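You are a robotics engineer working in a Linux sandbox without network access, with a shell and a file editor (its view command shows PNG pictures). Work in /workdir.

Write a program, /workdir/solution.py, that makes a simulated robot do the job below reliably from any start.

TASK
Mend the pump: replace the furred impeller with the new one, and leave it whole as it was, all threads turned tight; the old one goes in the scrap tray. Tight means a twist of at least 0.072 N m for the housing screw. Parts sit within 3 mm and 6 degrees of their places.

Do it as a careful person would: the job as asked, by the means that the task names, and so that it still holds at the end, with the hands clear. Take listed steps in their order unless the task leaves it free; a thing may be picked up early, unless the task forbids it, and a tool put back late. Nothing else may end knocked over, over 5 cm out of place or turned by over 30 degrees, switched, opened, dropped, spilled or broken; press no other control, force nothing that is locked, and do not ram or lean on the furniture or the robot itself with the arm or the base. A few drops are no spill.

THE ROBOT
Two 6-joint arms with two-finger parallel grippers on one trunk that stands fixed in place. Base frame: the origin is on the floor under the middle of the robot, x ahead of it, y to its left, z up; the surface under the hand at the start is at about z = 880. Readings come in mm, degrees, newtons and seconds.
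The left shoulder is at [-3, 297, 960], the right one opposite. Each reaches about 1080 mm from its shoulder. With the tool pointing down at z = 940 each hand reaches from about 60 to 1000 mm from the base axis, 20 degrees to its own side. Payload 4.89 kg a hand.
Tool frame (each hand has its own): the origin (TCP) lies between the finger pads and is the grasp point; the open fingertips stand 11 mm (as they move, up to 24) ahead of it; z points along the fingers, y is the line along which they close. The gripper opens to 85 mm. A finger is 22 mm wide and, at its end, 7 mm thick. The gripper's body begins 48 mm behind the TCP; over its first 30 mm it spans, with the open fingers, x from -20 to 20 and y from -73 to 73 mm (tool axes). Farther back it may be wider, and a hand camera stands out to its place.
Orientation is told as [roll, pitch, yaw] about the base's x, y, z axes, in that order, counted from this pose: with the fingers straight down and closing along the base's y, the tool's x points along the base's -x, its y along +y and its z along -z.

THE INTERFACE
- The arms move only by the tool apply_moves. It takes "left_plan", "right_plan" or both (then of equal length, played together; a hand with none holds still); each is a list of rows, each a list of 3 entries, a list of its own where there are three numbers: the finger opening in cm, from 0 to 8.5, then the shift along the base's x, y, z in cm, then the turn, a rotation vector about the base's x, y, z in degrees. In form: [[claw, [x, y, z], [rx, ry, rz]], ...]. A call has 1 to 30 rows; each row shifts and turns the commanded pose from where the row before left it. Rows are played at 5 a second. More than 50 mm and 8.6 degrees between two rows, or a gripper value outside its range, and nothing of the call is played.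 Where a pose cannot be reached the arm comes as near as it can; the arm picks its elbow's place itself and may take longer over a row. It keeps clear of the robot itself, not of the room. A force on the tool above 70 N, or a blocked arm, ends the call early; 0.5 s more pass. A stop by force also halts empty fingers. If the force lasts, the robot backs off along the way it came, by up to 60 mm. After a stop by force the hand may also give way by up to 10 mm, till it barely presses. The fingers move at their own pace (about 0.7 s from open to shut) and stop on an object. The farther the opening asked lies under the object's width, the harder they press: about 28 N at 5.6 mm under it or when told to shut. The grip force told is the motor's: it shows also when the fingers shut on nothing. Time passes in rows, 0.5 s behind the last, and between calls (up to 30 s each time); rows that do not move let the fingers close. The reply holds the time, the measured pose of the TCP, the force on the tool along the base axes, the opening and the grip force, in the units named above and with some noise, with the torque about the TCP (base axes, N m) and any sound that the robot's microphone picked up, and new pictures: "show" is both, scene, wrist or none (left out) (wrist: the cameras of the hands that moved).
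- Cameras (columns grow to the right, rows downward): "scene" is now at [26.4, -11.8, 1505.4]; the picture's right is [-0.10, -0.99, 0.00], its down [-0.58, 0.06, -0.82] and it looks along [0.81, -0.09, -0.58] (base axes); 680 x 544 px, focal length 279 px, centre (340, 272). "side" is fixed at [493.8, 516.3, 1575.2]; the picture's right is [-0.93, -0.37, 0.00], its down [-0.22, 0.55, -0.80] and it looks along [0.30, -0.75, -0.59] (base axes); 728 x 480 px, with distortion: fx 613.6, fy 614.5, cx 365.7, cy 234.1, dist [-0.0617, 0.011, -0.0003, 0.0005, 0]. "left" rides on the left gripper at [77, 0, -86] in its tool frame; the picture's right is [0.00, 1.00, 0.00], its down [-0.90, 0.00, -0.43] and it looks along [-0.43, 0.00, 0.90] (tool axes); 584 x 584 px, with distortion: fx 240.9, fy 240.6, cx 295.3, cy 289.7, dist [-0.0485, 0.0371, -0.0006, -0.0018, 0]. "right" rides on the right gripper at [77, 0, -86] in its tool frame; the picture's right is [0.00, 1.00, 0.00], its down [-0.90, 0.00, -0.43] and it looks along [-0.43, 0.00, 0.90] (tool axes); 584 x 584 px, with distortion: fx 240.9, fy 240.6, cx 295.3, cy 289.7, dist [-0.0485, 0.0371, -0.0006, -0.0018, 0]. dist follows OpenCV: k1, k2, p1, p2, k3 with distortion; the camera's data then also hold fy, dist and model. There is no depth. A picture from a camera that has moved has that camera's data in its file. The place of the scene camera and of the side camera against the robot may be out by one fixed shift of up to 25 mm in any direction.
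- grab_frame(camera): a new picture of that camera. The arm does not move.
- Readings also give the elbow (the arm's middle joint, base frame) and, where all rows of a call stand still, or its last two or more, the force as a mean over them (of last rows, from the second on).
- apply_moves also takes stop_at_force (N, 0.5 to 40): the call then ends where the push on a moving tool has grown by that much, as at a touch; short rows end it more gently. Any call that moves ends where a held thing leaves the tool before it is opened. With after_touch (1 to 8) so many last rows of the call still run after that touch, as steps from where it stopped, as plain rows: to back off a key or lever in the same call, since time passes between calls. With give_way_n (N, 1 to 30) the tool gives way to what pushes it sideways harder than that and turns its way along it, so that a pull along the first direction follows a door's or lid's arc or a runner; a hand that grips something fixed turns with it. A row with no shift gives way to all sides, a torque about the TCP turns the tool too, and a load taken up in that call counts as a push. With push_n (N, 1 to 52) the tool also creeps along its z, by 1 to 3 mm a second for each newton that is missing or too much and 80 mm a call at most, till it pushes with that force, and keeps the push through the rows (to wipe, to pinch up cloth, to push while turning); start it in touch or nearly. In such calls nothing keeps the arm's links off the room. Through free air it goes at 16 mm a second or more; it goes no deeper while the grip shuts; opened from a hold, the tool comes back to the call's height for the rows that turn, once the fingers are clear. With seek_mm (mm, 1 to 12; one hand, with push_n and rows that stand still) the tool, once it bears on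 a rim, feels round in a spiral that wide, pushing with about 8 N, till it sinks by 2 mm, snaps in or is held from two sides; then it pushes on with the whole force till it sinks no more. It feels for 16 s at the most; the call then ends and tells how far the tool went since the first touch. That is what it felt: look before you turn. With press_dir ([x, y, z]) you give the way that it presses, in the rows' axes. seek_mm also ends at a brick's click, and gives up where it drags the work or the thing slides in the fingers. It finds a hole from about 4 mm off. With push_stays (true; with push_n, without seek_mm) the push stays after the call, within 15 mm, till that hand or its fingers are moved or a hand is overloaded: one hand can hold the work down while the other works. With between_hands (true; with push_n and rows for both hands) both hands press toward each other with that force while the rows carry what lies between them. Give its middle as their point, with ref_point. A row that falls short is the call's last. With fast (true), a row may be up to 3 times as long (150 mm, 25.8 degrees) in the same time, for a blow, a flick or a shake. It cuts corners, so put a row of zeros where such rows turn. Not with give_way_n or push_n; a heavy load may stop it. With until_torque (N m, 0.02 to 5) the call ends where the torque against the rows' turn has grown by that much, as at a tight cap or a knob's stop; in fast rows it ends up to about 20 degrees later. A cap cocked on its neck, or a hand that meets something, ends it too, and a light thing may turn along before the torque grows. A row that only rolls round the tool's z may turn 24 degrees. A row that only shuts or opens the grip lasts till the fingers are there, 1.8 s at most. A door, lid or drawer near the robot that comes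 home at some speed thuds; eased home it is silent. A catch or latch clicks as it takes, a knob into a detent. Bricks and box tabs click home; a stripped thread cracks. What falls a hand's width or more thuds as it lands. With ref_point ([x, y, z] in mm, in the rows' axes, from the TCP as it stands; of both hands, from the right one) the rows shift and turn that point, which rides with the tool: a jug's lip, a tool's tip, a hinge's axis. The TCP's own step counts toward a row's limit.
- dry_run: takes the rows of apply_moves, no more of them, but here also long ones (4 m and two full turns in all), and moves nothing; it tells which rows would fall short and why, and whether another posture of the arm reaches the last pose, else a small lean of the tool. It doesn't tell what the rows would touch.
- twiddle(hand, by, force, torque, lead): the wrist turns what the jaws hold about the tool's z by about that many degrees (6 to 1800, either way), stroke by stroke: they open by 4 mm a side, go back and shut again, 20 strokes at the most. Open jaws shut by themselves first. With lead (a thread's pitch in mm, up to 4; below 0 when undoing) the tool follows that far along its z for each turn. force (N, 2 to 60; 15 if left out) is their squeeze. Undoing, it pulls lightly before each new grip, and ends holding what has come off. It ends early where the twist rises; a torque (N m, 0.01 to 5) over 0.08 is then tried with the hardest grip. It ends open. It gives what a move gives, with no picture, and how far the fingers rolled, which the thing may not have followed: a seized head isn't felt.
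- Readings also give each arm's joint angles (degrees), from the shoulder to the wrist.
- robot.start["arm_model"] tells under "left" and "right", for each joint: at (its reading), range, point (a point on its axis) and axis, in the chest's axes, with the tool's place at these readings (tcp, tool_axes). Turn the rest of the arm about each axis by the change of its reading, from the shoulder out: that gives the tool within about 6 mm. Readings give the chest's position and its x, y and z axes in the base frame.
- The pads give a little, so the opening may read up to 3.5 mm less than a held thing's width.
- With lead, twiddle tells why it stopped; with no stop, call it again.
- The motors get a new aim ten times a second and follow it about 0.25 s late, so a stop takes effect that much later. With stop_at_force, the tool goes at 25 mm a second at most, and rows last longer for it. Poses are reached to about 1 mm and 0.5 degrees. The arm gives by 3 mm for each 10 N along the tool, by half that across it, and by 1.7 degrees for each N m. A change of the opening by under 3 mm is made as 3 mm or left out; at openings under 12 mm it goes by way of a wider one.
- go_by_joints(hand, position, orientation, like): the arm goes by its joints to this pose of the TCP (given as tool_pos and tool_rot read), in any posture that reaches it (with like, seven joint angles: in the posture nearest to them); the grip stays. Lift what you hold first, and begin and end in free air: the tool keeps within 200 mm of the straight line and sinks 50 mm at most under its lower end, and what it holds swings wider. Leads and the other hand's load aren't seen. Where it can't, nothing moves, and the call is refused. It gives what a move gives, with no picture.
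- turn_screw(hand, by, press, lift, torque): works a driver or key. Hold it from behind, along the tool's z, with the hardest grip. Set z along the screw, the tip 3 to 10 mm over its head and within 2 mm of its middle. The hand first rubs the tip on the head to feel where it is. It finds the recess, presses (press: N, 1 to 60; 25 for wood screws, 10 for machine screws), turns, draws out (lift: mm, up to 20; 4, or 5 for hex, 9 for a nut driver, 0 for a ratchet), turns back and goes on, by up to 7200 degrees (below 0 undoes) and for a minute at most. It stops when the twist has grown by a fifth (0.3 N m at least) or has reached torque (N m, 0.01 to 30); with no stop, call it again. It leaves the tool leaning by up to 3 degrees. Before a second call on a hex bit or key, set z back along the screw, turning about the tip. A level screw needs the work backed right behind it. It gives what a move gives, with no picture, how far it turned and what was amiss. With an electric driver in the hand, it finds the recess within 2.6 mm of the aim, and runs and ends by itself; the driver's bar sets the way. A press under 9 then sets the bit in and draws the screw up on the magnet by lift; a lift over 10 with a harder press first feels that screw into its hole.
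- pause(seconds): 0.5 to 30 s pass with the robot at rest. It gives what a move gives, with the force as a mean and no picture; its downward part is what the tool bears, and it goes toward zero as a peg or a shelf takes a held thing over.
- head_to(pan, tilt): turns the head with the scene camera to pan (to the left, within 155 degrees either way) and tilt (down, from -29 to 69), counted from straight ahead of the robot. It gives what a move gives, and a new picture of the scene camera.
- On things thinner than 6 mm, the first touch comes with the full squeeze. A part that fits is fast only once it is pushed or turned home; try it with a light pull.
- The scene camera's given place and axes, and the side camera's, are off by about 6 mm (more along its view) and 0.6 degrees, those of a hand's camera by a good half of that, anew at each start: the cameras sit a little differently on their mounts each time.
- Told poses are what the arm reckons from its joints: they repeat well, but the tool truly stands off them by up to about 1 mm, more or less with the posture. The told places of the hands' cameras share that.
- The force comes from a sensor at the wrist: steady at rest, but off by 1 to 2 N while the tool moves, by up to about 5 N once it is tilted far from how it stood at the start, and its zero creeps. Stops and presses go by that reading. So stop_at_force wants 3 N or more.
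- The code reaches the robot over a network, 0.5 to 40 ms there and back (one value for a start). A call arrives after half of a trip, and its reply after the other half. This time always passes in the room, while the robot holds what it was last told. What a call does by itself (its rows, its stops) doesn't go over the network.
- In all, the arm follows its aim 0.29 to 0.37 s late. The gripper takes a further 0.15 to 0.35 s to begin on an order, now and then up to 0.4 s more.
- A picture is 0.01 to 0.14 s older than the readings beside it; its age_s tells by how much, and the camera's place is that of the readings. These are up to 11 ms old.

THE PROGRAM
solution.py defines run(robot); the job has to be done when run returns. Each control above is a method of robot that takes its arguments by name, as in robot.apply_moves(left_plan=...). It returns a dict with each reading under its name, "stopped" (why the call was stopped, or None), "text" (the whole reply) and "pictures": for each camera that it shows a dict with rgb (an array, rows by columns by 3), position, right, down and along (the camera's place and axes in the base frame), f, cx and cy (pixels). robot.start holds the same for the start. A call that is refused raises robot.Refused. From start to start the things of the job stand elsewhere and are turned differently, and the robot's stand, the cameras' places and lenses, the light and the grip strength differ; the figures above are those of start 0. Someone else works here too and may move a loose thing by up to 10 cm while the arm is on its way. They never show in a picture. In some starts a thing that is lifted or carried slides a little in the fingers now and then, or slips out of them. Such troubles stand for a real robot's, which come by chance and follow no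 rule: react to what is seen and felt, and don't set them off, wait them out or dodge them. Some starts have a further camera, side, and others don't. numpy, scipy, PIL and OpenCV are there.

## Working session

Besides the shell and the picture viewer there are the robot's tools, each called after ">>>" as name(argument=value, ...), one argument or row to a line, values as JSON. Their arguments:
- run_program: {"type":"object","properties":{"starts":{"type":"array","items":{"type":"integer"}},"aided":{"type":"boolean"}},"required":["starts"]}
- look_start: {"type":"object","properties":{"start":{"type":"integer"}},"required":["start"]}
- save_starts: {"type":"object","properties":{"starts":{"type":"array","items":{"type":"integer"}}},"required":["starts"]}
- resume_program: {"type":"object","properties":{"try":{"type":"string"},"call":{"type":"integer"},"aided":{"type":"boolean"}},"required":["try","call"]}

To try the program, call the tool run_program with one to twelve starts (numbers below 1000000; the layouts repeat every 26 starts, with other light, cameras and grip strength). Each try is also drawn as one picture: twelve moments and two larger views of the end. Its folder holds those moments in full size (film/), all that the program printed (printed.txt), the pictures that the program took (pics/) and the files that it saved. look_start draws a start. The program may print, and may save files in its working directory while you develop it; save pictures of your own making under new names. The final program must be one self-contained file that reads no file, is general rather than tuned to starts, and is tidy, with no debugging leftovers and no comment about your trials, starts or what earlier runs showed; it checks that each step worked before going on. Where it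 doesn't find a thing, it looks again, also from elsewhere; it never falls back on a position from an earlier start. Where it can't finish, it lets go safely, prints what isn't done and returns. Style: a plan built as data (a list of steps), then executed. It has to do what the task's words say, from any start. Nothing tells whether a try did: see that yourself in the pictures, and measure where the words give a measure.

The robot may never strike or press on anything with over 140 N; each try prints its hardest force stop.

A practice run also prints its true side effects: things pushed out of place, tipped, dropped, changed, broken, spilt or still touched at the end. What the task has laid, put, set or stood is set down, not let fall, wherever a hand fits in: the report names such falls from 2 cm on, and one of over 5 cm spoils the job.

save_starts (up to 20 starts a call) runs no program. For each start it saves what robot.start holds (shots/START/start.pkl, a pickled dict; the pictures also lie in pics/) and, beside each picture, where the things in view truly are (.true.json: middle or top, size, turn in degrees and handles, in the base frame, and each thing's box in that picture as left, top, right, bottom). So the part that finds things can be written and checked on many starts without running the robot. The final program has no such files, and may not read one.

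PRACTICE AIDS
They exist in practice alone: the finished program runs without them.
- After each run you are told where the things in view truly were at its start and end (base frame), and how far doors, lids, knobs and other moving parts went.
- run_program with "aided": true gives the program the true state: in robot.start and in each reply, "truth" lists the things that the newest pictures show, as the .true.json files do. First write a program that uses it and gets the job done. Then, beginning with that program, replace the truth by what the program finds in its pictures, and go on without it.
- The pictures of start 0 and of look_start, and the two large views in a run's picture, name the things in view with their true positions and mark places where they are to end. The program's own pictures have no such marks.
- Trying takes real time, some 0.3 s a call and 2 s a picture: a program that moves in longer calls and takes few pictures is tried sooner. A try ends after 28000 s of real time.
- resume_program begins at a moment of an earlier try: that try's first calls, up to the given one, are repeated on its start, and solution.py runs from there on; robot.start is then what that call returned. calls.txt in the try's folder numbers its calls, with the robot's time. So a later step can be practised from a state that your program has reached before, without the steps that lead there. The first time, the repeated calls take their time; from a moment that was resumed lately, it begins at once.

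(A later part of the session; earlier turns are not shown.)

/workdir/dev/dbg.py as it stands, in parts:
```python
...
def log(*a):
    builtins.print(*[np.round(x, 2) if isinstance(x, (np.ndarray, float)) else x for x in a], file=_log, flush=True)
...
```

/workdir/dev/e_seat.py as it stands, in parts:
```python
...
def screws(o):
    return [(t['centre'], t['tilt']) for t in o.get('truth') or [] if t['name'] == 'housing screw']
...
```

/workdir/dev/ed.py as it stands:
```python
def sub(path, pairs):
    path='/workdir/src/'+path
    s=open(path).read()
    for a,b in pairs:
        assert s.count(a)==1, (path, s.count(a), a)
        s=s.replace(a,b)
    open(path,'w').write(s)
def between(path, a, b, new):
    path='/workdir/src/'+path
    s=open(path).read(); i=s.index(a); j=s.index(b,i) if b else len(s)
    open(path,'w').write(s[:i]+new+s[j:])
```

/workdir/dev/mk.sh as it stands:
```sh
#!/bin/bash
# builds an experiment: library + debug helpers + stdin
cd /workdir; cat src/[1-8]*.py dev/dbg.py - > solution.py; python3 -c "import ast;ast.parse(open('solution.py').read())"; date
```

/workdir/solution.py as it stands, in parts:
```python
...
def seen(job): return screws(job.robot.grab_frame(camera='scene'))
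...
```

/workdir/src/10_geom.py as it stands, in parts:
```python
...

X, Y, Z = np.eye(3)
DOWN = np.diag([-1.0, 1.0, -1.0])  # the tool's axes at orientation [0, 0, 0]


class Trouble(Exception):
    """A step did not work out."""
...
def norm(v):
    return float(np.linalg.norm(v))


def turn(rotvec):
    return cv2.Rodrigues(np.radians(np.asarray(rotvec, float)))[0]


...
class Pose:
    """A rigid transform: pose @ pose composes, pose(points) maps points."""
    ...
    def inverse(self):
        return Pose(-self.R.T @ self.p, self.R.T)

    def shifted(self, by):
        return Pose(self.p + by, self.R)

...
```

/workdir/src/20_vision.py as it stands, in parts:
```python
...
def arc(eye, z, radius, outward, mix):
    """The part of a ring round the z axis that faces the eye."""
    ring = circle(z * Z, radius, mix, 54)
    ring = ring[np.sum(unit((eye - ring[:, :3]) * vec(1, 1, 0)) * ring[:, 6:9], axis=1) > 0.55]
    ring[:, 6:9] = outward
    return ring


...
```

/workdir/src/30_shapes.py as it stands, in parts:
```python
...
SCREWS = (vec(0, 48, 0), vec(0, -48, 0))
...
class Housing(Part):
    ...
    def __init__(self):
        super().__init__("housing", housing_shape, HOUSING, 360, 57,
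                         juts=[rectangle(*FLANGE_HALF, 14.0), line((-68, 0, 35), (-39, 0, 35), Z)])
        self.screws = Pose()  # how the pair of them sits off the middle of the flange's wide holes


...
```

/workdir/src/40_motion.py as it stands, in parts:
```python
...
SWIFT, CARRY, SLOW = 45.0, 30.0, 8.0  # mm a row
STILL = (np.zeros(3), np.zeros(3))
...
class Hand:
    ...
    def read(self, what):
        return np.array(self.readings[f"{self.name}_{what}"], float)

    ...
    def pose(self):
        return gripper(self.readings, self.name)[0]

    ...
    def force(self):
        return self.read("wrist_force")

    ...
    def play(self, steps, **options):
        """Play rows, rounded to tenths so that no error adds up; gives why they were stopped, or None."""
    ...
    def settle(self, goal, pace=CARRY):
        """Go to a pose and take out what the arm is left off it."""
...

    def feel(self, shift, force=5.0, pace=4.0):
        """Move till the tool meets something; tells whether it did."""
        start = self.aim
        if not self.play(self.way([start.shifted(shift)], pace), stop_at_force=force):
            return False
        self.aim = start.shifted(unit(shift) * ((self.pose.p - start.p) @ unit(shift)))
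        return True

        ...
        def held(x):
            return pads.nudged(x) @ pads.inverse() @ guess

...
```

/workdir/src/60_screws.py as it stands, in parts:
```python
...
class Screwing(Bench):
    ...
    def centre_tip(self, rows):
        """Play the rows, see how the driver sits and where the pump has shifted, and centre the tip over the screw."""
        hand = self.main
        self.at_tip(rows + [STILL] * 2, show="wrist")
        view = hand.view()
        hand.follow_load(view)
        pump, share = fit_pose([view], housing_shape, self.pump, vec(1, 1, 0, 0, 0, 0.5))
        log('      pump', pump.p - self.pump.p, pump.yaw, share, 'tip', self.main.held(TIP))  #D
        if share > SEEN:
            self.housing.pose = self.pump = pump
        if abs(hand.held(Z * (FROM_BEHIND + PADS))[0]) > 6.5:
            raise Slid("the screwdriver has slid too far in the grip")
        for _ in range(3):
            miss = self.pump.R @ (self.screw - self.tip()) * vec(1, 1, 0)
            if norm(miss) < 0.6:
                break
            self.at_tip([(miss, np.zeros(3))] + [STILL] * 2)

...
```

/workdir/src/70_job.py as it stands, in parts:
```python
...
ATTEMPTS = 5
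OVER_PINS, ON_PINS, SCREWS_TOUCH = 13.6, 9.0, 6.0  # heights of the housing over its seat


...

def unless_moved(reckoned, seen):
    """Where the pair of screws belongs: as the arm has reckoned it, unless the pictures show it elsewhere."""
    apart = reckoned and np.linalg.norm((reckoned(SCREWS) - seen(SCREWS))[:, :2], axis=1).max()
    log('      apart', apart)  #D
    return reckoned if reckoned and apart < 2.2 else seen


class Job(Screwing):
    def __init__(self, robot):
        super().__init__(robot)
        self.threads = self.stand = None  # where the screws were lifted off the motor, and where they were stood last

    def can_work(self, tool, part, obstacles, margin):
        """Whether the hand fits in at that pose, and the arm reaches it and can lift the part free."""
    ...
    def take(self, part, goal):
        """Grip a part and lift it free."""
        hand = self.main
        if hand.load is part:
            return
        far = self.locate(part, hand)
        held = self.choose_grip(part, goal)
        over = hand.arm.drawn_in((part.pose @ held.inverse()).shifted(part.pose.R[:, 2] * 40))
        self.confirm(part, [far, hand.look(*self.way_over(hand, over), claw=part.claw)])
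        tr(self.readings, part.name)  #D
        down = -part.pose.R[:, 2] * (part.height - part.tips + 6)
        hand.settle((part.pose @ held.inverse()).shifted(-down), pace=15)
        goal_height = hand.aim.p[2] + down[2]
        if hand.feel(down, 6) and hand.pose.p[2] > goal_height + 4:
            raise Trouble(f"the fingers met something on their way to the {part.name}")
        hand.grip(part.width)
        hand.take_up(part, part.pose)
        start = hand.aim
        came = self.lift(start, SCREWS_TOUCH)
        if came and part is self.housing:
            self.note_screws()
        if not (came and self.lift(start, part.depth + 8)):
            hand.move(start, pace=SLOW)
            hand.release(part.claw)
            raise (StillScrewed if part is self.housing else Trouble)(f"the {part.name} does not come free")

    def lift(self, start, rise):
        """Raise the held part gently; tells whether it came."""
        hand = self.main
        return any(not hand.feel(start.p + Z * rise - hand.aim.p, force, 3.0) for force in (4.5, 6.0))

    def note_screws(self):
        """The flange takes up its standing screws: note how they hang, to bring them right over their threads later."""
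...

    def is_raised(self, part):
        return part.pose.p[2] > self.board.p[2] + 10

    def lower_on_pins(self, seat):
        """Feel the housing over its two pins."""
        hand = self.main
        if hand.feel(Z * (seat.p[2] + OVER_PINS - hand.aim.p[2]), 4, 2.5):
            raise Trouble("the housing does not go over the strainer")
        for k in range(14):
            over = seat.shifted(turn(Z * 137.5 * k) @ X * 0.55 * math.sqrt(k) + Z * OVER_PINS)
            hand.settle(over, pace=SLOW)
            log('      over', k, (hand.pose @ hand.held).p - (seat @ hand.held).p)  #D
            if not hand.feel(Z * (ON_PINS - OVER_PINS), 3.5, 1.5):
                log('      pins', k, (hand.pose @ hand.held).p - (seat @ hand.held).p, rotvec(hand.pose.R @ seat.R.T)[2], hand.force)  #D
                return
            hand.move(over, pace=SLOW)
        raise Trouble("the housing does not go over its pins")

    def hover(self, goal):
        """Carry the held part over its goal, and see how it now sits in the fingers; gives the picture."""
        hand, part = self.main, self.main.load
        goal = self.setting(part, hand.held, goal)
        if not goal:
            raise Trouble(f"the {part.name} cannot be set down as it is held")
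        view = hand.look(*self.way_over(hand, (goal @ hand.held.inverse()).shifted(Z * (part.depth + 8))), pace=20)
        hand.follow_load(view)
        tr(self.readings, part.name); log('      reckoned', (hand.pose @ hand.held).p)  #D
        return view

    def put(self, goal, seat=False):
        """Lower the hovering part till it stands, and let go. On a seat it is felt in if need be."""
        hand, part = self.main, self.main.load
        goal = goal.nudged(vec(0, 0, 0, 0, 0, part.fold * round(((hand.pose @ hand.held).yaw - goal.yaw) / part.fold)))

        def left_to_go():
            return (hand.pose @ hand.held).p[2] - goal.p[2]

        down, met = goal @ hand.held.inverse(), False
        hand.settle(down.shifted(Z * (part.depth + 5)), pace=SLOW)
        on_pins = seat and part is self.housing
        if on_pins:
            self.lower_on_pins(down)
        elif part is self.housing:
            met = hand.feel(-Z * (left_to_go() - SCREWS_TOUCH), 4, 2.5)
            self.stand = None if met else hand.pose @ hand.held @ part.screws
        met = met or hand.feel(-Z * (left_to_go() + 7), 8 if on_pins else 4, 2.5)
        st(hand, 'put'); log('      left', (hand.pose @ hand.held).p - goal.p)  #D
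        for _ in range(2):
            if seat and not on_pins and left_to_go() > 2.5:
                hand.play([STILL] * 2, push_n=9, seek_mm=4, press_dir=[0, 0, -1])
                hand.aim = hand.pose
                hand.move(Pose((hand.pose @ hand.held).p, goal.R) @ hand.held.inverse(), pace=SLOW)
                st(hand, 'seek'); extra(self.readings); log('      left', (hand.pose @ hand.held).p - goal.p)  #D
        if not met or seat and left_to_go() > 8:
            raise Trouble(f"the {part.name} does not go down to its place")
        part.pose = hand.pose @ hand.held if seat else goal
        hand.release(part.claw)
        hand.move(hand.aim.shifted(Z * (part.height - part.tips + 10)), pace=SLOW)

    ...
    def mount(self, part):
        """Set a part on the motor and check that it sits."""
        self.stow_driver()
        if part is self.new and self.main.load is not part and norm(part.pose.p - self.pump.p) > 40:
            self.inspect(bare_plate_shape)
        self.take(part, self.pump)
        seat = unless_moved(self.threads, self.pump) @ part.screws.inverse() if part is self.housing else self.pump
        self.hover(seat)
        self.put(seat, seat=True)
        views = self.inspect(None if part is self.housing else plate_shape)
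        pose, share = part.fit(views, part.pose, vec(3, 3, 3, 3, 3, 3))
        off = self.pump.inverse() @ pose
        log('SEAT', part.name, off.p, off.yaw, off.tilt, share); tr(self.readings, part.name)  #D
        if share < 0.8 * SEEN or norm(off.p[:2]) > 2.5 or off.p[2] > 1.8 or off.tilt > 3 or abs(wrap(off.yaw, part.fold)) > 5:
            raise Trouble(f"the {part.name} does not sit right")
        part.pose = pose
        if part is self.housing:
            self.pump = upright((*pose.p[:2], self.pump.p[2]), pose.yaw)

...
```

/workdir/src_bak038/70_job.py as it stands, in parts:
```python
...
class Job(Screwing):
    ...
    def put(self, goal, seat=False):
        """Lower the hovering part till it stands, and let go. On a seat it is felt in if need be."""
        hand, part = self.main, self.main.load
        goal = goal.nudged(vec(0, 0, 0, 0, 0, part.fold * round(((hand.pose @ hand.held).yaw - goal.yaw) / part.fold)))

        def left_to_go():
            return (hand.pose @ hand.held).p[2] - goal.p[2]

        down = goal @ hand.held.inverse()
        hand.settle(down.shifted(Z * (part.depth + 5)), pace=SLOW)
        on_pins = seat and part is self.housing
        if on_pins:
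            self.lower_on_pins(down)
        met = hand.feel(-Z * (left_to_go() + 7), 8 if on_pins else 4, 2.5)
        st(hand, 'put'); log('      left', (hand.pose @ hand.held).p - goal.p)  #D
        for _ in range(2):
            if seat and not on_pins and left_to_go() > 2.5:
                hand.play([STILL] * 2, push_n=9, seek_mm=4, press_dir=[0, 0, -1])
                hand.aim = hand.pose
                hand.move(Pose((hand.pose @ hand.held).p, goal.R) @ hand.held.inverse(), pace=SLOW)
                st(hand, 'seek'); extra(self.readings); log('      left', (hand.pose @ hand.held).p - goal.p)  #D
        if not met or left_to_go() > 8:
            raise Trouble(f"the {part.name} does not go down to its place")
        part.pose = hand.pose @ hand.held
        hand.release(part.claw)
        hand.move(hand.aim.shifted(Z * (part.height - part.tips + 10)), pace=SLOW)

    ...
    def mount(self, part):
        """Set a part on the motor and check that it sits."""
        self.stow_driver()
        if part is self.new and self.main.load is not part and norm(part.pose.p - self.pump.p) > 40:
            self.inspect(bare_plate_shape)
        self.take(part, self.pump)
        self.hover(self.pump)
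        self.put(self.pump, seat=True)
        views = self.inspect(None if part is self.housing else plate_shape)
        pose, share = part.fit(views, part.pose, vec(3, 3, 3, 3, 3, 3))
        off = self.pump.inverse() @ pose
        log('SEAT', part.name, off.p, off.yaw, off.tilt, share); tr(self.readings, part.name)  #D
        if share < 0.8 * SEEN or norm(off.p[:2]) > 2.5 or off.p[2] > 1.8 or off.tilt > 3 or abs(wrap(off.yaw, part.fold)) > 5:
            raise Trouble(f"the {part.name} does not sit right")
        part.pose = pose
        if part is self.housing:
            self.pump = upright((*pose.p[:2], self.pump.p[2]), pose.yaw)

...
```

```bash
cd /workdir && grep -h "   pins " runs/03[5-7]_*/log.txt | cut -c1-90 | awk '{c[$2]++} END{for(k in c) print k, c[k]}'; grep -h "   pins " runs/03[5-7]_*/log.txt | cut -c1-70 | head -50 | paste - - ; grep -h "screws \[\|apart" runs/039_start12[47]/log.txt | head -40 | paste - - - 
```

```text
0 39
1 6
      pins 0 [0.77 1.36 9.7 ] -2.86 -0.4	      pins 0 [0.33 1.1  8.8 ] -2.62 -1.0
      pins 0 [-0.28  0.95  8.7 ] -1.96 -2.3	      pins 0 [-1.02  0.58  8.6 ] -1.88 0.0
      pins 0 [-0.59  1.09  9.4 ] -1.43 0.1	      pins 0 [0.   0.41 8.35] -1.7 -0.5
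      pins 0 [-0.59  1.07  9.1 ] -2.05 -0.7	      pins 0 [-0.06  1.15  9.1 ] -2.87 -0.8
      pins 0 [0.42 1.55 9.2 ] -2.51 -0.4	      pins 0 [0.12 0.71 9.5 ] -3.8 -0.1
      pins 0 [-0.27  1.2   9.  ] -2.7 -0.8	      pins 0 [-0.8   0.49  8.4 ] -2.83 -2.0
      pins 0 [-0.62  1.38  8.7 ] -3.04 -0.7	      pins 0 [-0.08  1.24  9.3 ] -3.47 -1.1
      pins 0 [-0.94  1.08  9.5 ] -2.61 -1.7	      pins 0 [-0.69  1.03  8.9 ] -3.67 -1.8
      pins 0 [-0.31  1.3   9.2 ] -3.39 0.0	      pins 0 [-0.39  0.86  9.1 ] -2.41 -1.7
      pins 0 [-0.7   1.13  8.9 ] -3.01 0.2	      pins 0 [0.91 1.63 9.2 ] -3.26 -0.9
      pins 1 [0.31 1.8  8.8 ] -2.24 -3.5	      pins 0 [-0.19  0.52  9.1 ] -2.96 -0.4
      pins 0 [-0.87  0.93  9.  ] -2.48 -0.7	      pins 0 [0.9  1.24 8.8 ] -2.34 -0.6
      pins 0 [-0.4   0.36 10.  ] 2.48 -0.31 [-0.9  3.   0.1]	      pins 0 [-0.71  0.83  9.  ] 2.8 -0.3 [-1.1  2.7  0. ]
      pins 0 [0.3  0.89 8.9 ] 2.89 -0.19 [ 0.4  2.7 -1. ]	      pins 1 [-0.09  0.47  9.4 ] 2.35 -0.36 [ 0.1  2.6 -1.4]
      pins 0 [0.02 0.42 9.5 ] 2.55 -0.33 [-0.1  3.  -0.4]	      pins 1 [-0.36  1.02  9.  ] 1.95 -0.41 [-1.1  3.1  0.9]
      pins 0 [0.31 0.76 8.8 ] 2.86 -0.3 [0.6 2.  0. ]	      pins 1 [0.12 0.89 9.  ] 2.61 -0.39 [ 0.3  2.  -1.6]
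      pins 0 [-0.21  0.7   9.2 ] 2.37 -0.56 [0.1 2.8 0.1]	      pins 1 [0.01 0.39 9.2 ] 3.02 -0.15 [0.4 2.7 0. ]
      pins 0 [-0.03  0.46  9.3 ] 2.75 -0.34 [-1.7  2.3 -1. ]	      pins 0 [ 0.36 -0.8   9.5 ] -2.97 0.12 [-0.7 -0.6  0.4]
      pins 0 [-0.15 -0.3   8.9 ] -2.86 0.31 [-1.4 -2.6 -1.3]	      pins 0 [ 0.12 -0.49  8.8 ] -2.89 0.1 [ 0.1 -1.3 -0.6]
      pins 0 [-0.09 -0.4   9.3 ] -2.08 0.67 [ 1.1 -3.3  1.1]	      pins 0 [ 1.15 -0.37  9.2 ] -3.02 0.3 [-0.8 -2.3  1.6]
      pins 0 [-0.36 -1.1   8.6 ] -2.64 0.59 [ 0.4 -1.8  0.6]	      pins 0 [ 0.24 -0.47  9.1 ] -2.65 0.31 [ 0.2 -3.2  0.1]
      pins 0 [ 0.33 -0.98  9.  ] -2.66 0.33 [ 0.1 -2.  -1.7]	      pins 1 [ 0.74 -0.42  9.2 ] -2.91 0.18 [ 0.2 -1.7 -2.5]
      pins 0 [ 0.11 -0.26  8.8 ] -2.78 0.34 [-0.1 -4.1 -2.2]	
      apart 0.6	      screws [-0.27 -0.61 -5.5 ] 0.46	      apart 0.95
      screws [-0.27 -0.88  0.3 ] -0.36	      apart 0.0	      apart 1.05
      screws [-0.51 -0.89 -4.7 ] -0.35	      apart 0.99	      screws [ 0.16 -1.03  1.  ] -0.12
      apart 0.0	      apart 1.06	      screws [ 0.85  0.14 -5.39] -0.03
      apart 3.54	      screws [ 0.78 -0.   -6.2 ] -0.03	      apart 0.0
      apart 0.81	      screws [ 0.22 -0.36 -4.4 ] -0.27	      apart 0.98
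      screws [-0.9  -0.59  0.19] -0.33	      apart 0.0	      apart 1.32
      screws [-0.68 -1.11 -4.6 ] -0.53	      apart 0.18	      screws [-0.47  0.2  -5.2 ] 0.09
      apart 0.75	      screws [-1.28  0.33 -0.4 ] -0.1	      apart 0.0
      apart 1.4	      screws [-0.42 -0.23 -4.6 ] -0.2	      apart 1.39
      screws [-0.96 -0.41  0.5 ] -1.15	      apart 0.0	      apart 1.96
      screws [-0.05 -0.02 -4.6 ] -0.75	      apart 0.56	      screws [ 0.12 -0.35  0.2 ] -1.19
      apart 0.0	      apart 0.0	
```

```bash
cd /workdir && cp -r src src_bak039 && cat dev/ed.py && cat > /tmp/e.py <<'EOF'
import sys; sys.path.insert(0,'dev')
from ed import *
sub('70_job.py',[
('''OVER_PINS, ON_PINS, SCREWS_TOUCH = 13.6, 9.0, 6.0  # heights of the housing over its seat
''','''OVER_PINS, ROUND_RING = 13.5, 3.5  # heights of the housing over its seat
'''),
('''def unless_moved(reckoned, seen):
    """Where the pair of screws belongs: as the arm has reckoned it, unless the pictures show it elsewhere."""
    apart = reckoned and np.linalg.norm((reckoned(SCREWS) - seen(SCREWS))[:, :2], axis=1).max()
    log('      apart', apart)  #D
    return reckoned if reckoned and apart < 2.2 else seen


''',''),
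('''    def __init__(self, robot):
        super().__init__(robot)
        self.threads = self.stand = None  # where the screws were lifted off the motor, and where they were stood last

''',''),
('''        came = self.lift(start, SCREWS_TOUCH)
        if came and part is self.housing:
            self.note_screws()
        if not (came and self.lift(start, part.depth + 8)):
''','''        if all(hand.feel(start.p + Z * (part.depth + 8) - hand.aim.p, force, 3.0) for force in (4.5, 6.0)):
'''),
('''        seat = unless_moved(self.threads, self.pump) @ part.screws.inverse() if part is self.housing else self.pump
        self.hover(seat)
        self.put(seat, seat=True)
''','''        self.hover(self.pump)
        self.put(self.pump, seat=True)
'''),
('off.p[2] > 1.8','off.p[2] > 2.8'),
('''            self.lower_on_pins(down)
        elif part is self.housing:
            met = hand.feel(-Z * (left_to_go() - SCREWS_TOUCH), 4, 2.5)
            self.stand = None if met else hand.pose @ hand.held @ part.screws
        met = met or hand.feel(-Z * (left_to_go() + 7), 8 if on_pins else 4, 2.5)
''','''            self.ease_on(down)
        met = hand.feel(-Z * (left_to_go() + 7), 4, 2.5)
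'''),
('down, met = goal @ hand.held.inverse(), False','down = goal @ hand.held.inverse()'),
])
between('70_job.py','    def lift(self, start, rise):','    def is_raised','')
between('70_job.py','    def lower_on_pins(self, seat):','    def hover','''    def ease_on(self, seat):
        """Lower the housing over the motor's pins and ring in short steps; where it catches, try a little aside."""
        hand = self.main
        if hand.feel(Z * (seat.p[2] + OVER_PINS - hand.aim.p[2]), 4, 2.5):
            raise Trouble("the housing does not go over the strainer")
        hand.settle(seat.shifted(Z * OVER_PINS), pace=SLOW)
        free = hand.force[2]
        f0, t0 = hand.force, hand.read('wrist_torque')  #D
        for k in range(20):
            goal = seat.p + turn(Z * 137.5 * k) @ X * 0.4 * math.sqrt(k)
            hand.nudge((goal - hand.pose.p) * FLAT)
            while hand.force[2] - free < 1.6:
                if hand.pose.p[2] < seat.p[2] + ROUND_RING:
                    return
                hand.nudge((goal - hand.pose.p) * FLAT / 2 - 0.7 * Z)
                log('      ease', k, hand.pose.p - seat.p, hand.force - f0, hand.read('wrist_torque') - t0)  #D
            hand.nudge(1.5 * Z)
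        raise Trouble("the housing does not go down on its seat")

''')
sub('10_geom.py',[('''X, Y, Z = np.eye(3)
''','''X, Y, Z = np.eye(3)
FLAT = X + Y  # keeps the level part of a vector
''')])
sub('40_motion.py',[('''    def feel(self,''','''    def nudge(self, shift):
        """Take a short step and come to rest."""
        if self.play([(shift, np.zeros(3)), STILL, STILL]):
            raise Trouble(f"the {self.name} hand was stopped in a short step")

    def feel(self,''')])
sub('30_shapes.py',[('''        self.screws = Pose()  # how the pair of them sits off the middle of the flange's wide holes
''','')])
EOF
python3 /tmp/e.py && grep -n "vec(1, 1, 0)" src/*.py | wc -l && sed -i 's/vec(1, 1, 0))/FLAT)/; s/\* vec(1, 1, 0)$/* FLAT/' src/*.py && grep -n "FLAT\|vec(1, 1, 0" src/*.py && cat dev/mock.py | head -120
```

```text
def sub(path, pairs):
    path='/workdir/src/'+path
    s=open(path).read()
    for a,b in pairs:
        assert s.count(a)==1, (path, s.count(a), a)
        s=s.replace(a,b)
    open(path,'w').write(s)
def between(path, a, b, new):
    path='/workdir/src/'+path
    s=open(path).read(); i=s.index(a); j=s.index(b,i) if b else len(s)
    open(path,'w').write(s[:i]+new+s[j:])
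3
src/10_geom.py:15:FLAT = X + Y  # keeps the level part of a vector
src/20_vision.py:104:    ring = ring[np.sum(unit((eye - ring[:, :3]) * FLAT) * ring[:, 6:9], axis=1) > 0.55]
src/20_vision.py:127:    toward = unit(eye * FLAT)
src/60_screws.py:273:        pump, share = fit_pose([view], housing_shape, self.pump, vec(1, 1, 0, 0, 0, 0.5))
src/60_screws.py:280:            miss = self.pump.R @ (self.screw - self.tip()) * FLAT
src/70_job.py:78:            hand.nudge((goal - hand.pose.p) * FLAT)
src/70_job.py:82:                hand.nudge((goal - hand.pose.p) * FLAT / 2 - 0.7 * Z)
"""Kinematic stand-in for the robot: checks logic and reach only."""
import sys, os, json, glob, pickle, builtins
os.makedirs('/tmp/mock', exist_ok=True); os.chdir('/tmp/mock')
for _f in sorted(glob.glob('/workdir/src/*.py')) + ['/workdir/dev/dbg.py']: exec(compile(open(_f).read(), _f, 'exec'))
def save(*a): pass
cv2.imwrite = lambda *a: None
def solid(profile): return np.vstack([circle(z * Z, np.interp(z, *np.array(profile).T), count=36)[:, :3] for z in np.r_[np.arange(0, profile[-1][0], 5), np.array(profile)[:, 0]]])
HULL = dict(housing=np.vstack([solid(HOUSING), rectangle(50, 56, 5)[:, :3]] + [circle((x, 0, 35), 14, axes=(Y, Z), count=16)[:, :3] for x in (-68, -55, -42)]), strainer=solid(STRAINER), old=solid(IMPELLER), new=solid(IMPELLER),
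            tray=rectangle(*TRAY_HALF, TRAY_TOP)[:, :3], driver=solid(DRIVER), motor=np.vstack([rectangle(50, 56, z)[:, :3] for z in (0, -15, -30)]),
            card=np.vstack([line((158 + z * .35, -140, z), (158 + z * .35, 300, z), X, gap=15)[:, :3] for z in range(0, 260, 15)]))
class Refused(Exception): pass
class Mock:
    Refused = Refused
    def __init__(self, s, events=()):
        d = pickle.load(open(f'/workdir/shots/{s}/start.pkl', 'rb')); self.start = d; self.t = 0; self.calls = 0; self.pics = 0
        T = {}
        for f in glob.glob(f'/workdir/shots/{s}/pics/*.true.json'):
            for t in json.load(open(f))['things']: T[t['name']] = t
        h = T['pump housing']['centre']; self.board = upright((h[0] + 9, h[1], 890))
        self.pump = self.board.shifted(Z * 66)
        c = T.get('cross screwdriver', dict(centre=self.board((60, -175, 15)), yaw=-90)); yaw = c['yaw']
        drv = Pose((0, 0, 0), turn(Z * (yaw + 90)) @ turn(X * 93.2)); drv.p = vec(*c['centre'][:2], 907) - drv.R[:, 2] * vec(102, 102, 0)
        n = T.get('new impeller', dict(centre=self.board((-30, -140, 13)), tilt=0, foot_top_z=[890]))
        new = Pose((*n['centre'][:2], n['foot_top_z'][0]))
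        if n['tilt'] > 5: R = turn(Y * -n['tilt']); new = Pose(vec(*n['centre']) - R @ Z * 13.5, R)
        tr_ = T.get('drainpump scrap') or T.get('scrap tray')
        tray = upright((*(tr_.get('top') or tr_['centre'])[:2], 890), tr_['yaw']) if tr_ else self.board @ upright((10, 180, 0), 90)
        self.th = dict(housing=self.pump, strainer=self.pump, old=self.pump, new=new, tray=tray, driver=drv)
        self.screw = [6.8, 6.8]; self.over = [0, 0]
        chest = Pose(d['chest position'], np.array(d['chest axes'], float).T)
        self.arm = {n: Arm(d['arm_model'][n], chest) for n in ('left', 'right')}
        self.cmd = {n: gripper(d, n)[0] for n in self.arm}; self.op = {n: 85. for n in self.arm}
        self.q = {n: self.arm[n].at for n in self.arm}; self.hold = {n: None for n in self.arm}
        self.events = list(events); self.F = 0; self.Tq = 0; self.push = 0
    def reply(self, stopped=None, show=()):
        self.calls += 1
        r = dict(t=round(self.t, 1), stopped=stopped, text='', pictures={})
        for n, c in self.cmd.items():
            c = c.shifted(Z * self.push) if self.hold[n] else c
            r[n + '_tool_pos'] = list(np.round(c.p, 1)); r[n + '_tool_rot'] = list(Rotation.from_matrix(c.R @ DOWN.T).as_euler('xyz', degrees=True))
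            r[n + '_opening'] = self.op[n]; r[n + '_wrist_force'] = [0, 0, self.push * 3]; r[n + '_wrist_torque'] = list(-c.R[:, 2] * self.Tq); r[n + '_grip_force'] = 0
            r[n + '_joint angles'] = list(np.round(self.q[n], 1))
            if n in show:
                self.pics += 1
                cam = c @ CAMERA
                r['pictures'][n] = dict(rgb=np.full((584, 584, 3), 120, np.uint8), position=cam.p, right=cam.R[:, 0], down=cam.R[:, 1], along=cam.R[:, 2], f=240, cx=292, cy=292)
        return r
    def head_to(self, pan, tilt):
        r = self.reply(); r['pictures']['scene'] = self.start['pictures']['scene']; return r
    def grab_frame(self, camera): return self.reply()
    def pause(self, seconds): self.t += seconds; return self.reply()
    def support(self, name, p):
        if name == 'driver': return 907
        if norm((p - self.pump.p)[:2]) < 30: return 956
        if norm((p - self.th['tray'].p)[:2]) < 30: return 894
        return 890 if p[0] > self.board.p[0] - 75 else 880
    def clearance(self, n, tool):
        held = [h[0] for h in self.hold.values() if h]
        def warn(what):
            if (what, n) != self.last or self.t > self.last_t + 3: builtins.print('   CLOSE', n, what, round(self.t), np.round(tool.p - self.pump.p))
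            self.last, self.last_t = (what, n), self.t
        pts = {k: self.th[k](HULL[k]) for k in self.th if k not in held}
        pts['motor'] = self.pump(HULL['motor']); pts['card'] = self.board(HULL['card'])
        for k, p in pts.items():
            local = tool.inverse()(p); local = local[(np.abs(local[:, :2]).max(axis=1) > 20) | (local[:, 2] < -30)] if k != 'motor' else local
            if k in ('old', 'strainer', 'new') and norm(self.th[k].p - self.th['housing'].p) < 20: continue
            if k == 'driver' and abs(tool.inverse()(self.th[k](Z * 60))[1]) < 4: continue
            if not fits_in(Pose(), self.op[n], self.op[n], local, 2.0): warn(k)
        if self.hold[n] and self.hold[n][0] == 'driver':
            d = tool @ self.hold[n][1]
            for k, p in pts.items():
                q = d.inverse()(p); r = np.interp(q[:, 2], *np.array(DRIVER).T, -99, -99)
                if (np.hypot(q[:, 0], q[:, 1]) < r + 4.5).any() and not (k in ('housing', 'motor') and min(norm((self.pump.inverse()(d(TIP)) - s)[:2]) for s in SCREWS) < 4): warn('driver-' + k)
        o = 'left' if n == 'right' else 'right'
        mine = tool(np.vstack([rectangle(37, 57, z, gap=12)[:, :3] for z in range(-50, -250, -20)] + [CAMERA.p + 26 * v for v in np.vstack([np.eye(3), -np.eye(3)])]))
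        if not fits_in(self.cmd[o], self.op[o], self.op[o], mine, 3.0): warn('other hand')
    last, last_t = None, 0
    def apply_moves(self, left_plan=None, right_plan=None, show=None, stop_at_force=None, until_torque=None, ref_point=None, push_n=None, seek_mm=None, press_dir=None):
        n, plan = ('left', left_plan) if left_plan else ('right', right_plan); assert 1 <= len(plan) <= 30
        json.dumps([plan, ref_point]); stopped = None
        ref = self.cmd[n].R.T @ np.array(ref_point) if ref_point else np.zeros(3)
        c = self.cmd[n]
        for claw, sh, by in plan:
            sh = np.array(sh) * 10; new = c.turned(turn(by), c(ref)).shifted(sh); roll = np.array(by) @ c.R[:, 2]
            pure = norm(np.array(by) - roll * c.R[:, 2]) < 0.3 and norm(sh) < .01
            if norm(new.p - c.p) > 50 or norm(by) > (24 if pure else 8.6): raise AssertionError(('row too long', sh, by))
            c = new
        for claw, sh, by in plan:
            sh = np.array(sh) * 10; c = self.cmd[n]; new = c.turned(turn(by), c(ref)).shifted(sh)
            self.t += max(0.2, norm(sh) / 25 if stop_at_force else 0)
            q = self.arm[n].solve(new)
            if q is None: builtins.print('   UNREACHABLE', n, np.round(new.p), round(self.t)); stopped = 'fell short'; break
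            if abs(q[6]) > 172 or abs(q[6] - self.q[n][6]) > 60: builtins.print('   WRIST', n, q[6], self.q[n][6], round(self.t))
            if q[3] < 9: builtins.print('   ELBOW', n, q[3], round(self.t))
            self.q[n] = q; self.cmd[n] = new; self.push = 0
            if not self.hold[n] and stop_at_force:
                b = new.inverse()(self.th['driver'].p)
                if norm(b[:2]) < 5 and b[2] < -49.3: self.cmd[n] = new = backed(new, -49.3 - b[2]); stopped = 'palm'
            for t in (0.5, 1.0): self.clearance(n, Pose(c.p + t * (new.p - c.p), turn(np.array(by) * t) @ c.R))
            if self.hold[n]:
                name, rel = self.hold[n]; pose = new @ rel
                if name == 'driver' and abs(pose.R[2, 2]) > .9:
                    for k, s in enumerate(SCREWS):
                        tip = self.pump.inverse()(pose(TIP)) - s
                        if norm(tip[:2]) < 2 and tip[2] < self.screw[k] + 1:
                            self.push = max(0, self.screw[k] - tip[2]); roll = np.array(by) @ new.R[:, 2]
                            v = self.screw[k] - roll / 280 * .6
                            if v < 6.8: self.over[k] += roll
                            self.Tq = self.over[k] * .0065; self.screw[k] = min(12.0, max(6.8, v))
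                            if stop_at_force or until_torque and self.Tq > until_torque: stopped = 'touch'
                    if not self.push: self.Tq = 0
                elif pose.p[2] < self.support(name, pose.p) - .01 and sh[2] < 0:
                    self.cmd[n] = new = new.shifted(Z * (self.support(name, pose.p) - pose.p[2])); stopped = 'touch'
                if name == 'housing' and sh[2] > 0 and min(self.screw) < 11.8 and pose.p[2] < 965: stopped = 'stuck'; self.cmd[n] = new = c
                self.th[name] = new @ rel
                if claw > 1: self.hold[n] = None
                if self.events and self.events[0][0] == name and self.th[name].p[2] > self.events[0][1]:
                    self.events.pop(0); self.hold[n] = None; p = self.th[name]; builtins.print('   (slips)', name)
                    self.th[name] = upright((*p.p[:2], self.support(name, p.p)), p.yaw) if name != 'driver' else Pose((650, p.p[1] + 50, 897), turn(Z * 20) @ turn(X * 93.2))
            elif claw == 0:
```

```bash
cd /workdir && cat > /tmp/e.py <<'EOF'
import sys; sys.path.insert(0,'dev')
from ed import *
between('70_job.py','            while hand.force[2] - free < 1.6:','            hand.nudge(1.5 * Z)','''            for _ in range(20):
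                hand.nudge((goal - hand.pose.p) * FLAT / 2 - 0.7 * Z)
                log('      ease', k, hand.pose.p - seat.p, hand.force - f0, hand.read('wrist_torque') - t0)  #D
                if hand.force[2] - free > 1.6:
                    break
                if hand.pose.p[2] < seat.p[2] + ROUND_RING:
                    return
''')
EOF
python3 /tmp/e.py && sed -n 40,125p src/70_job.py && timeout 500 python3 dev/mock.py "[0,1]" "[]" | tail -20 && dev/mk.sh < /dev/null
```

```text
        raise Trouble(f"the hand cannot get at the {part.name}")

    def take(self, part, goal):
        """Grip a part and lift it free."""
        hand = self.main
        if hand.load is part:
            return
        far = self.locate(part, hand)
        held = self.choose_grip(part, goal)
        over = hand.arm.drawn_in((part.pose @ held.inverse()).shifted(part.pose.R[:, 2] * 40))
        self.confirm(part, [far, hand.look(*self.way_over(hand, over), claw=part.claw)])
        tr(self.readings, part.name)  #D
        down = -part.pose.R[:, 2] * (part.height - part.tips + 6)
        hand.settle((part.pose @ held.inverse()).shifted(-down), pace=15)
        goal_height = hand.aim.p[2] + down[2]
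        if hand.feel(down, 6) and hand.pose.p[2] > goal_height + 4:
            raise Trouble(f"the fingers met something on their way to the {part.name}")
        hand.grip(part.width)
        hand.take_up(part, part.pose)
        start = hand.aim
        if all(hand.feel(start.p + Z * (part.depth + 8) - hand.aim.p, force, 3.0) for force in (4.5, 6.0)):
            hand.move(start, pace=SLOW)
            hand.release(part.claw)
            raise (StillScrewed if part is self.housing else Trouble)(f"the {part.name} does not come free")

    def is_raised(self, part):
        return part.pose.p[2] > self.board.p[2] + 10

    def ease_on(self, seat):
        """Lower the housing over the motor's pins and ring in short steps; where it catches, try a little aside."""
        hand = self.main
        if hand.feel(Z * (seat.p[2] + OVER_PINS - hand.aim.p[2]), 4, 2.5):
            raise Trouble("the housing does not go over the strainer")
        hand.settle(seat.shifted(Z * OVER_PINS), pace=SLOW)
        free = hand.force[2]
        f0, t0 = hand.force, hand.read('wrist_torque')  #D
        for k in range(20):
            goal = seat.p + turn(Z * 137.5 * k) @ X * 0.4 * math.sqrt(k)
            hand.nudge((goal - hand.pose.p) * FLAT)
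            for _ in range(20):
                hand.nudge((goal - hand.pose.p) * FLAT / 2 - 0.7 * Z)
                log('      ease', k, hand.pose.p - seat.p, hand.force - f0, hand.read('wrist_torque') - t0)  #D
                if hand.force[2] - free > 1.6:
                    break
                if hand.pose.p[2] < seat.p[2] + ROUND_RING:
                    return
            hand.nudge(1.5 * Z)
        raise Trouble("the housing does not go down on its seat")

    def hover(self, goal):
        """Carry the held part over its goal, and see how it now sits in the fingers; gives the picture."""
        hand, part = self.main, self.main.load
        goal = self.setting(part, hand.held, goal)
        if not goal:
            raise Trouble(f"the {part.name} cannot be set down as it is held")
        view = hand.look(*self.way_over(hand, (goal @ hand.held.inverse()).shifted(Z * (part.depth + 8))), pace=20)
        hand.follow_load(view)
        tr(self.readings, part.name); log('      reckoned', (hand.pose @ hand.held).p)  #D
        return view

    def put(self, goal, seat=False):
        """Lower the hovering part till it stands, and let go. On a seat it is felt in if need be."""
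        hand, part = self.main, self.main.load
        goal = goal.nudged(vec(0, 0, 0, 0, 0, part.fold * round(((hand.pose @ hand.held).yaw - goal.yaw) / part.fold)))

        def left_to_go():
            return (hand.pose @ hand.held).p[2] - goal.p[2]

        down = goal @ hand.held.inverse()
        hand.settle(down.shifted(Z * (part.depth + 5)), pace=SLOW)
        on_pins = seat and part is self.housing
        if on_pins:
            self.ease_on(down)
        met = hand.feel(-Z * (left_to_go() + 7), 4, 2.5)
        st(hand, 'put'); log('      left', (hand.pose @ hand.held).p - goal.p)  #D
        for _ in range(2):
            if seat and not on_pins and left_to_go() > 2.5:
                hand.play([STILL] * 2, push_n=9, seek_mm=4, press_dir=[0, 0, -1])
                hand.aim = hand.pose
                hand.move(Pose((hand.pose @ hand.held).p, goal.R) @ hand.held.inverse(), pace=SLOW)
                st(hand, 'seek'); extra(self.readings); log('      left', (hand.pose @ hand.held).p - goal.p)  #D
        if not met or seat and left_to_go() > 8:
            raise Trouble(f"the {part.name} does not go down to its place")
        part.pose = hand.pose @ hand.held if seat else goal
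        hand.release(part.claw)
        hand.move(hand.aim.shifted(Z * (part.height - part.tips + 10)), pace=SLOW)
start 0
Done: the pump has its new impeller and both screws are tight.
   t 721 calls 349 pics 91 [6.8, 6.8] {'housing': [795.0, -120.0, 956.0], 'strainer': [795.0, -120.0, 956.0], 'old': [825.0, 3.0, 894.0], 'new': [795.0, -120.0, 956.0], 'tray': [825.0, 3.0, 890.0], 'driver': [855.0, -193.0, 907.0]}
start 1
Done: the pump has its new impeller and both screws are tight.
   t 702 calls 336 pics 90 [6.8, 6.8] {'housing': [795.0, 30.0, 956.0], 'strainer': [795.0, 30.0, 956.0], 'old': [805.0, 220.0, 894.0], 'new': [795.0, 30.0, 956.0], 'tray': [805.0, 220.0, 890.0], 'driver': [855.0, -43.0, 907.0]}
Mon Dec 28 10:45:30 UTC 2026
```

```bash
cd /workdir && grep -c "def ease_on" solution.py && tail -5 solution.py | cut -c1-120 && ls runs | tail -3
```

```text
1
        if k[0] != '_': setattr(job, k, dec(v))
    for k, v in d['_things'].items(): getattr(job, k).pose = dec(v)
    for n, attrs in d['_hands'].items():
        for k, v in attrs.items(): setattr(getattr(job, n), k, dec(v))
    return job
039_start143
039_start144
039_start145
```

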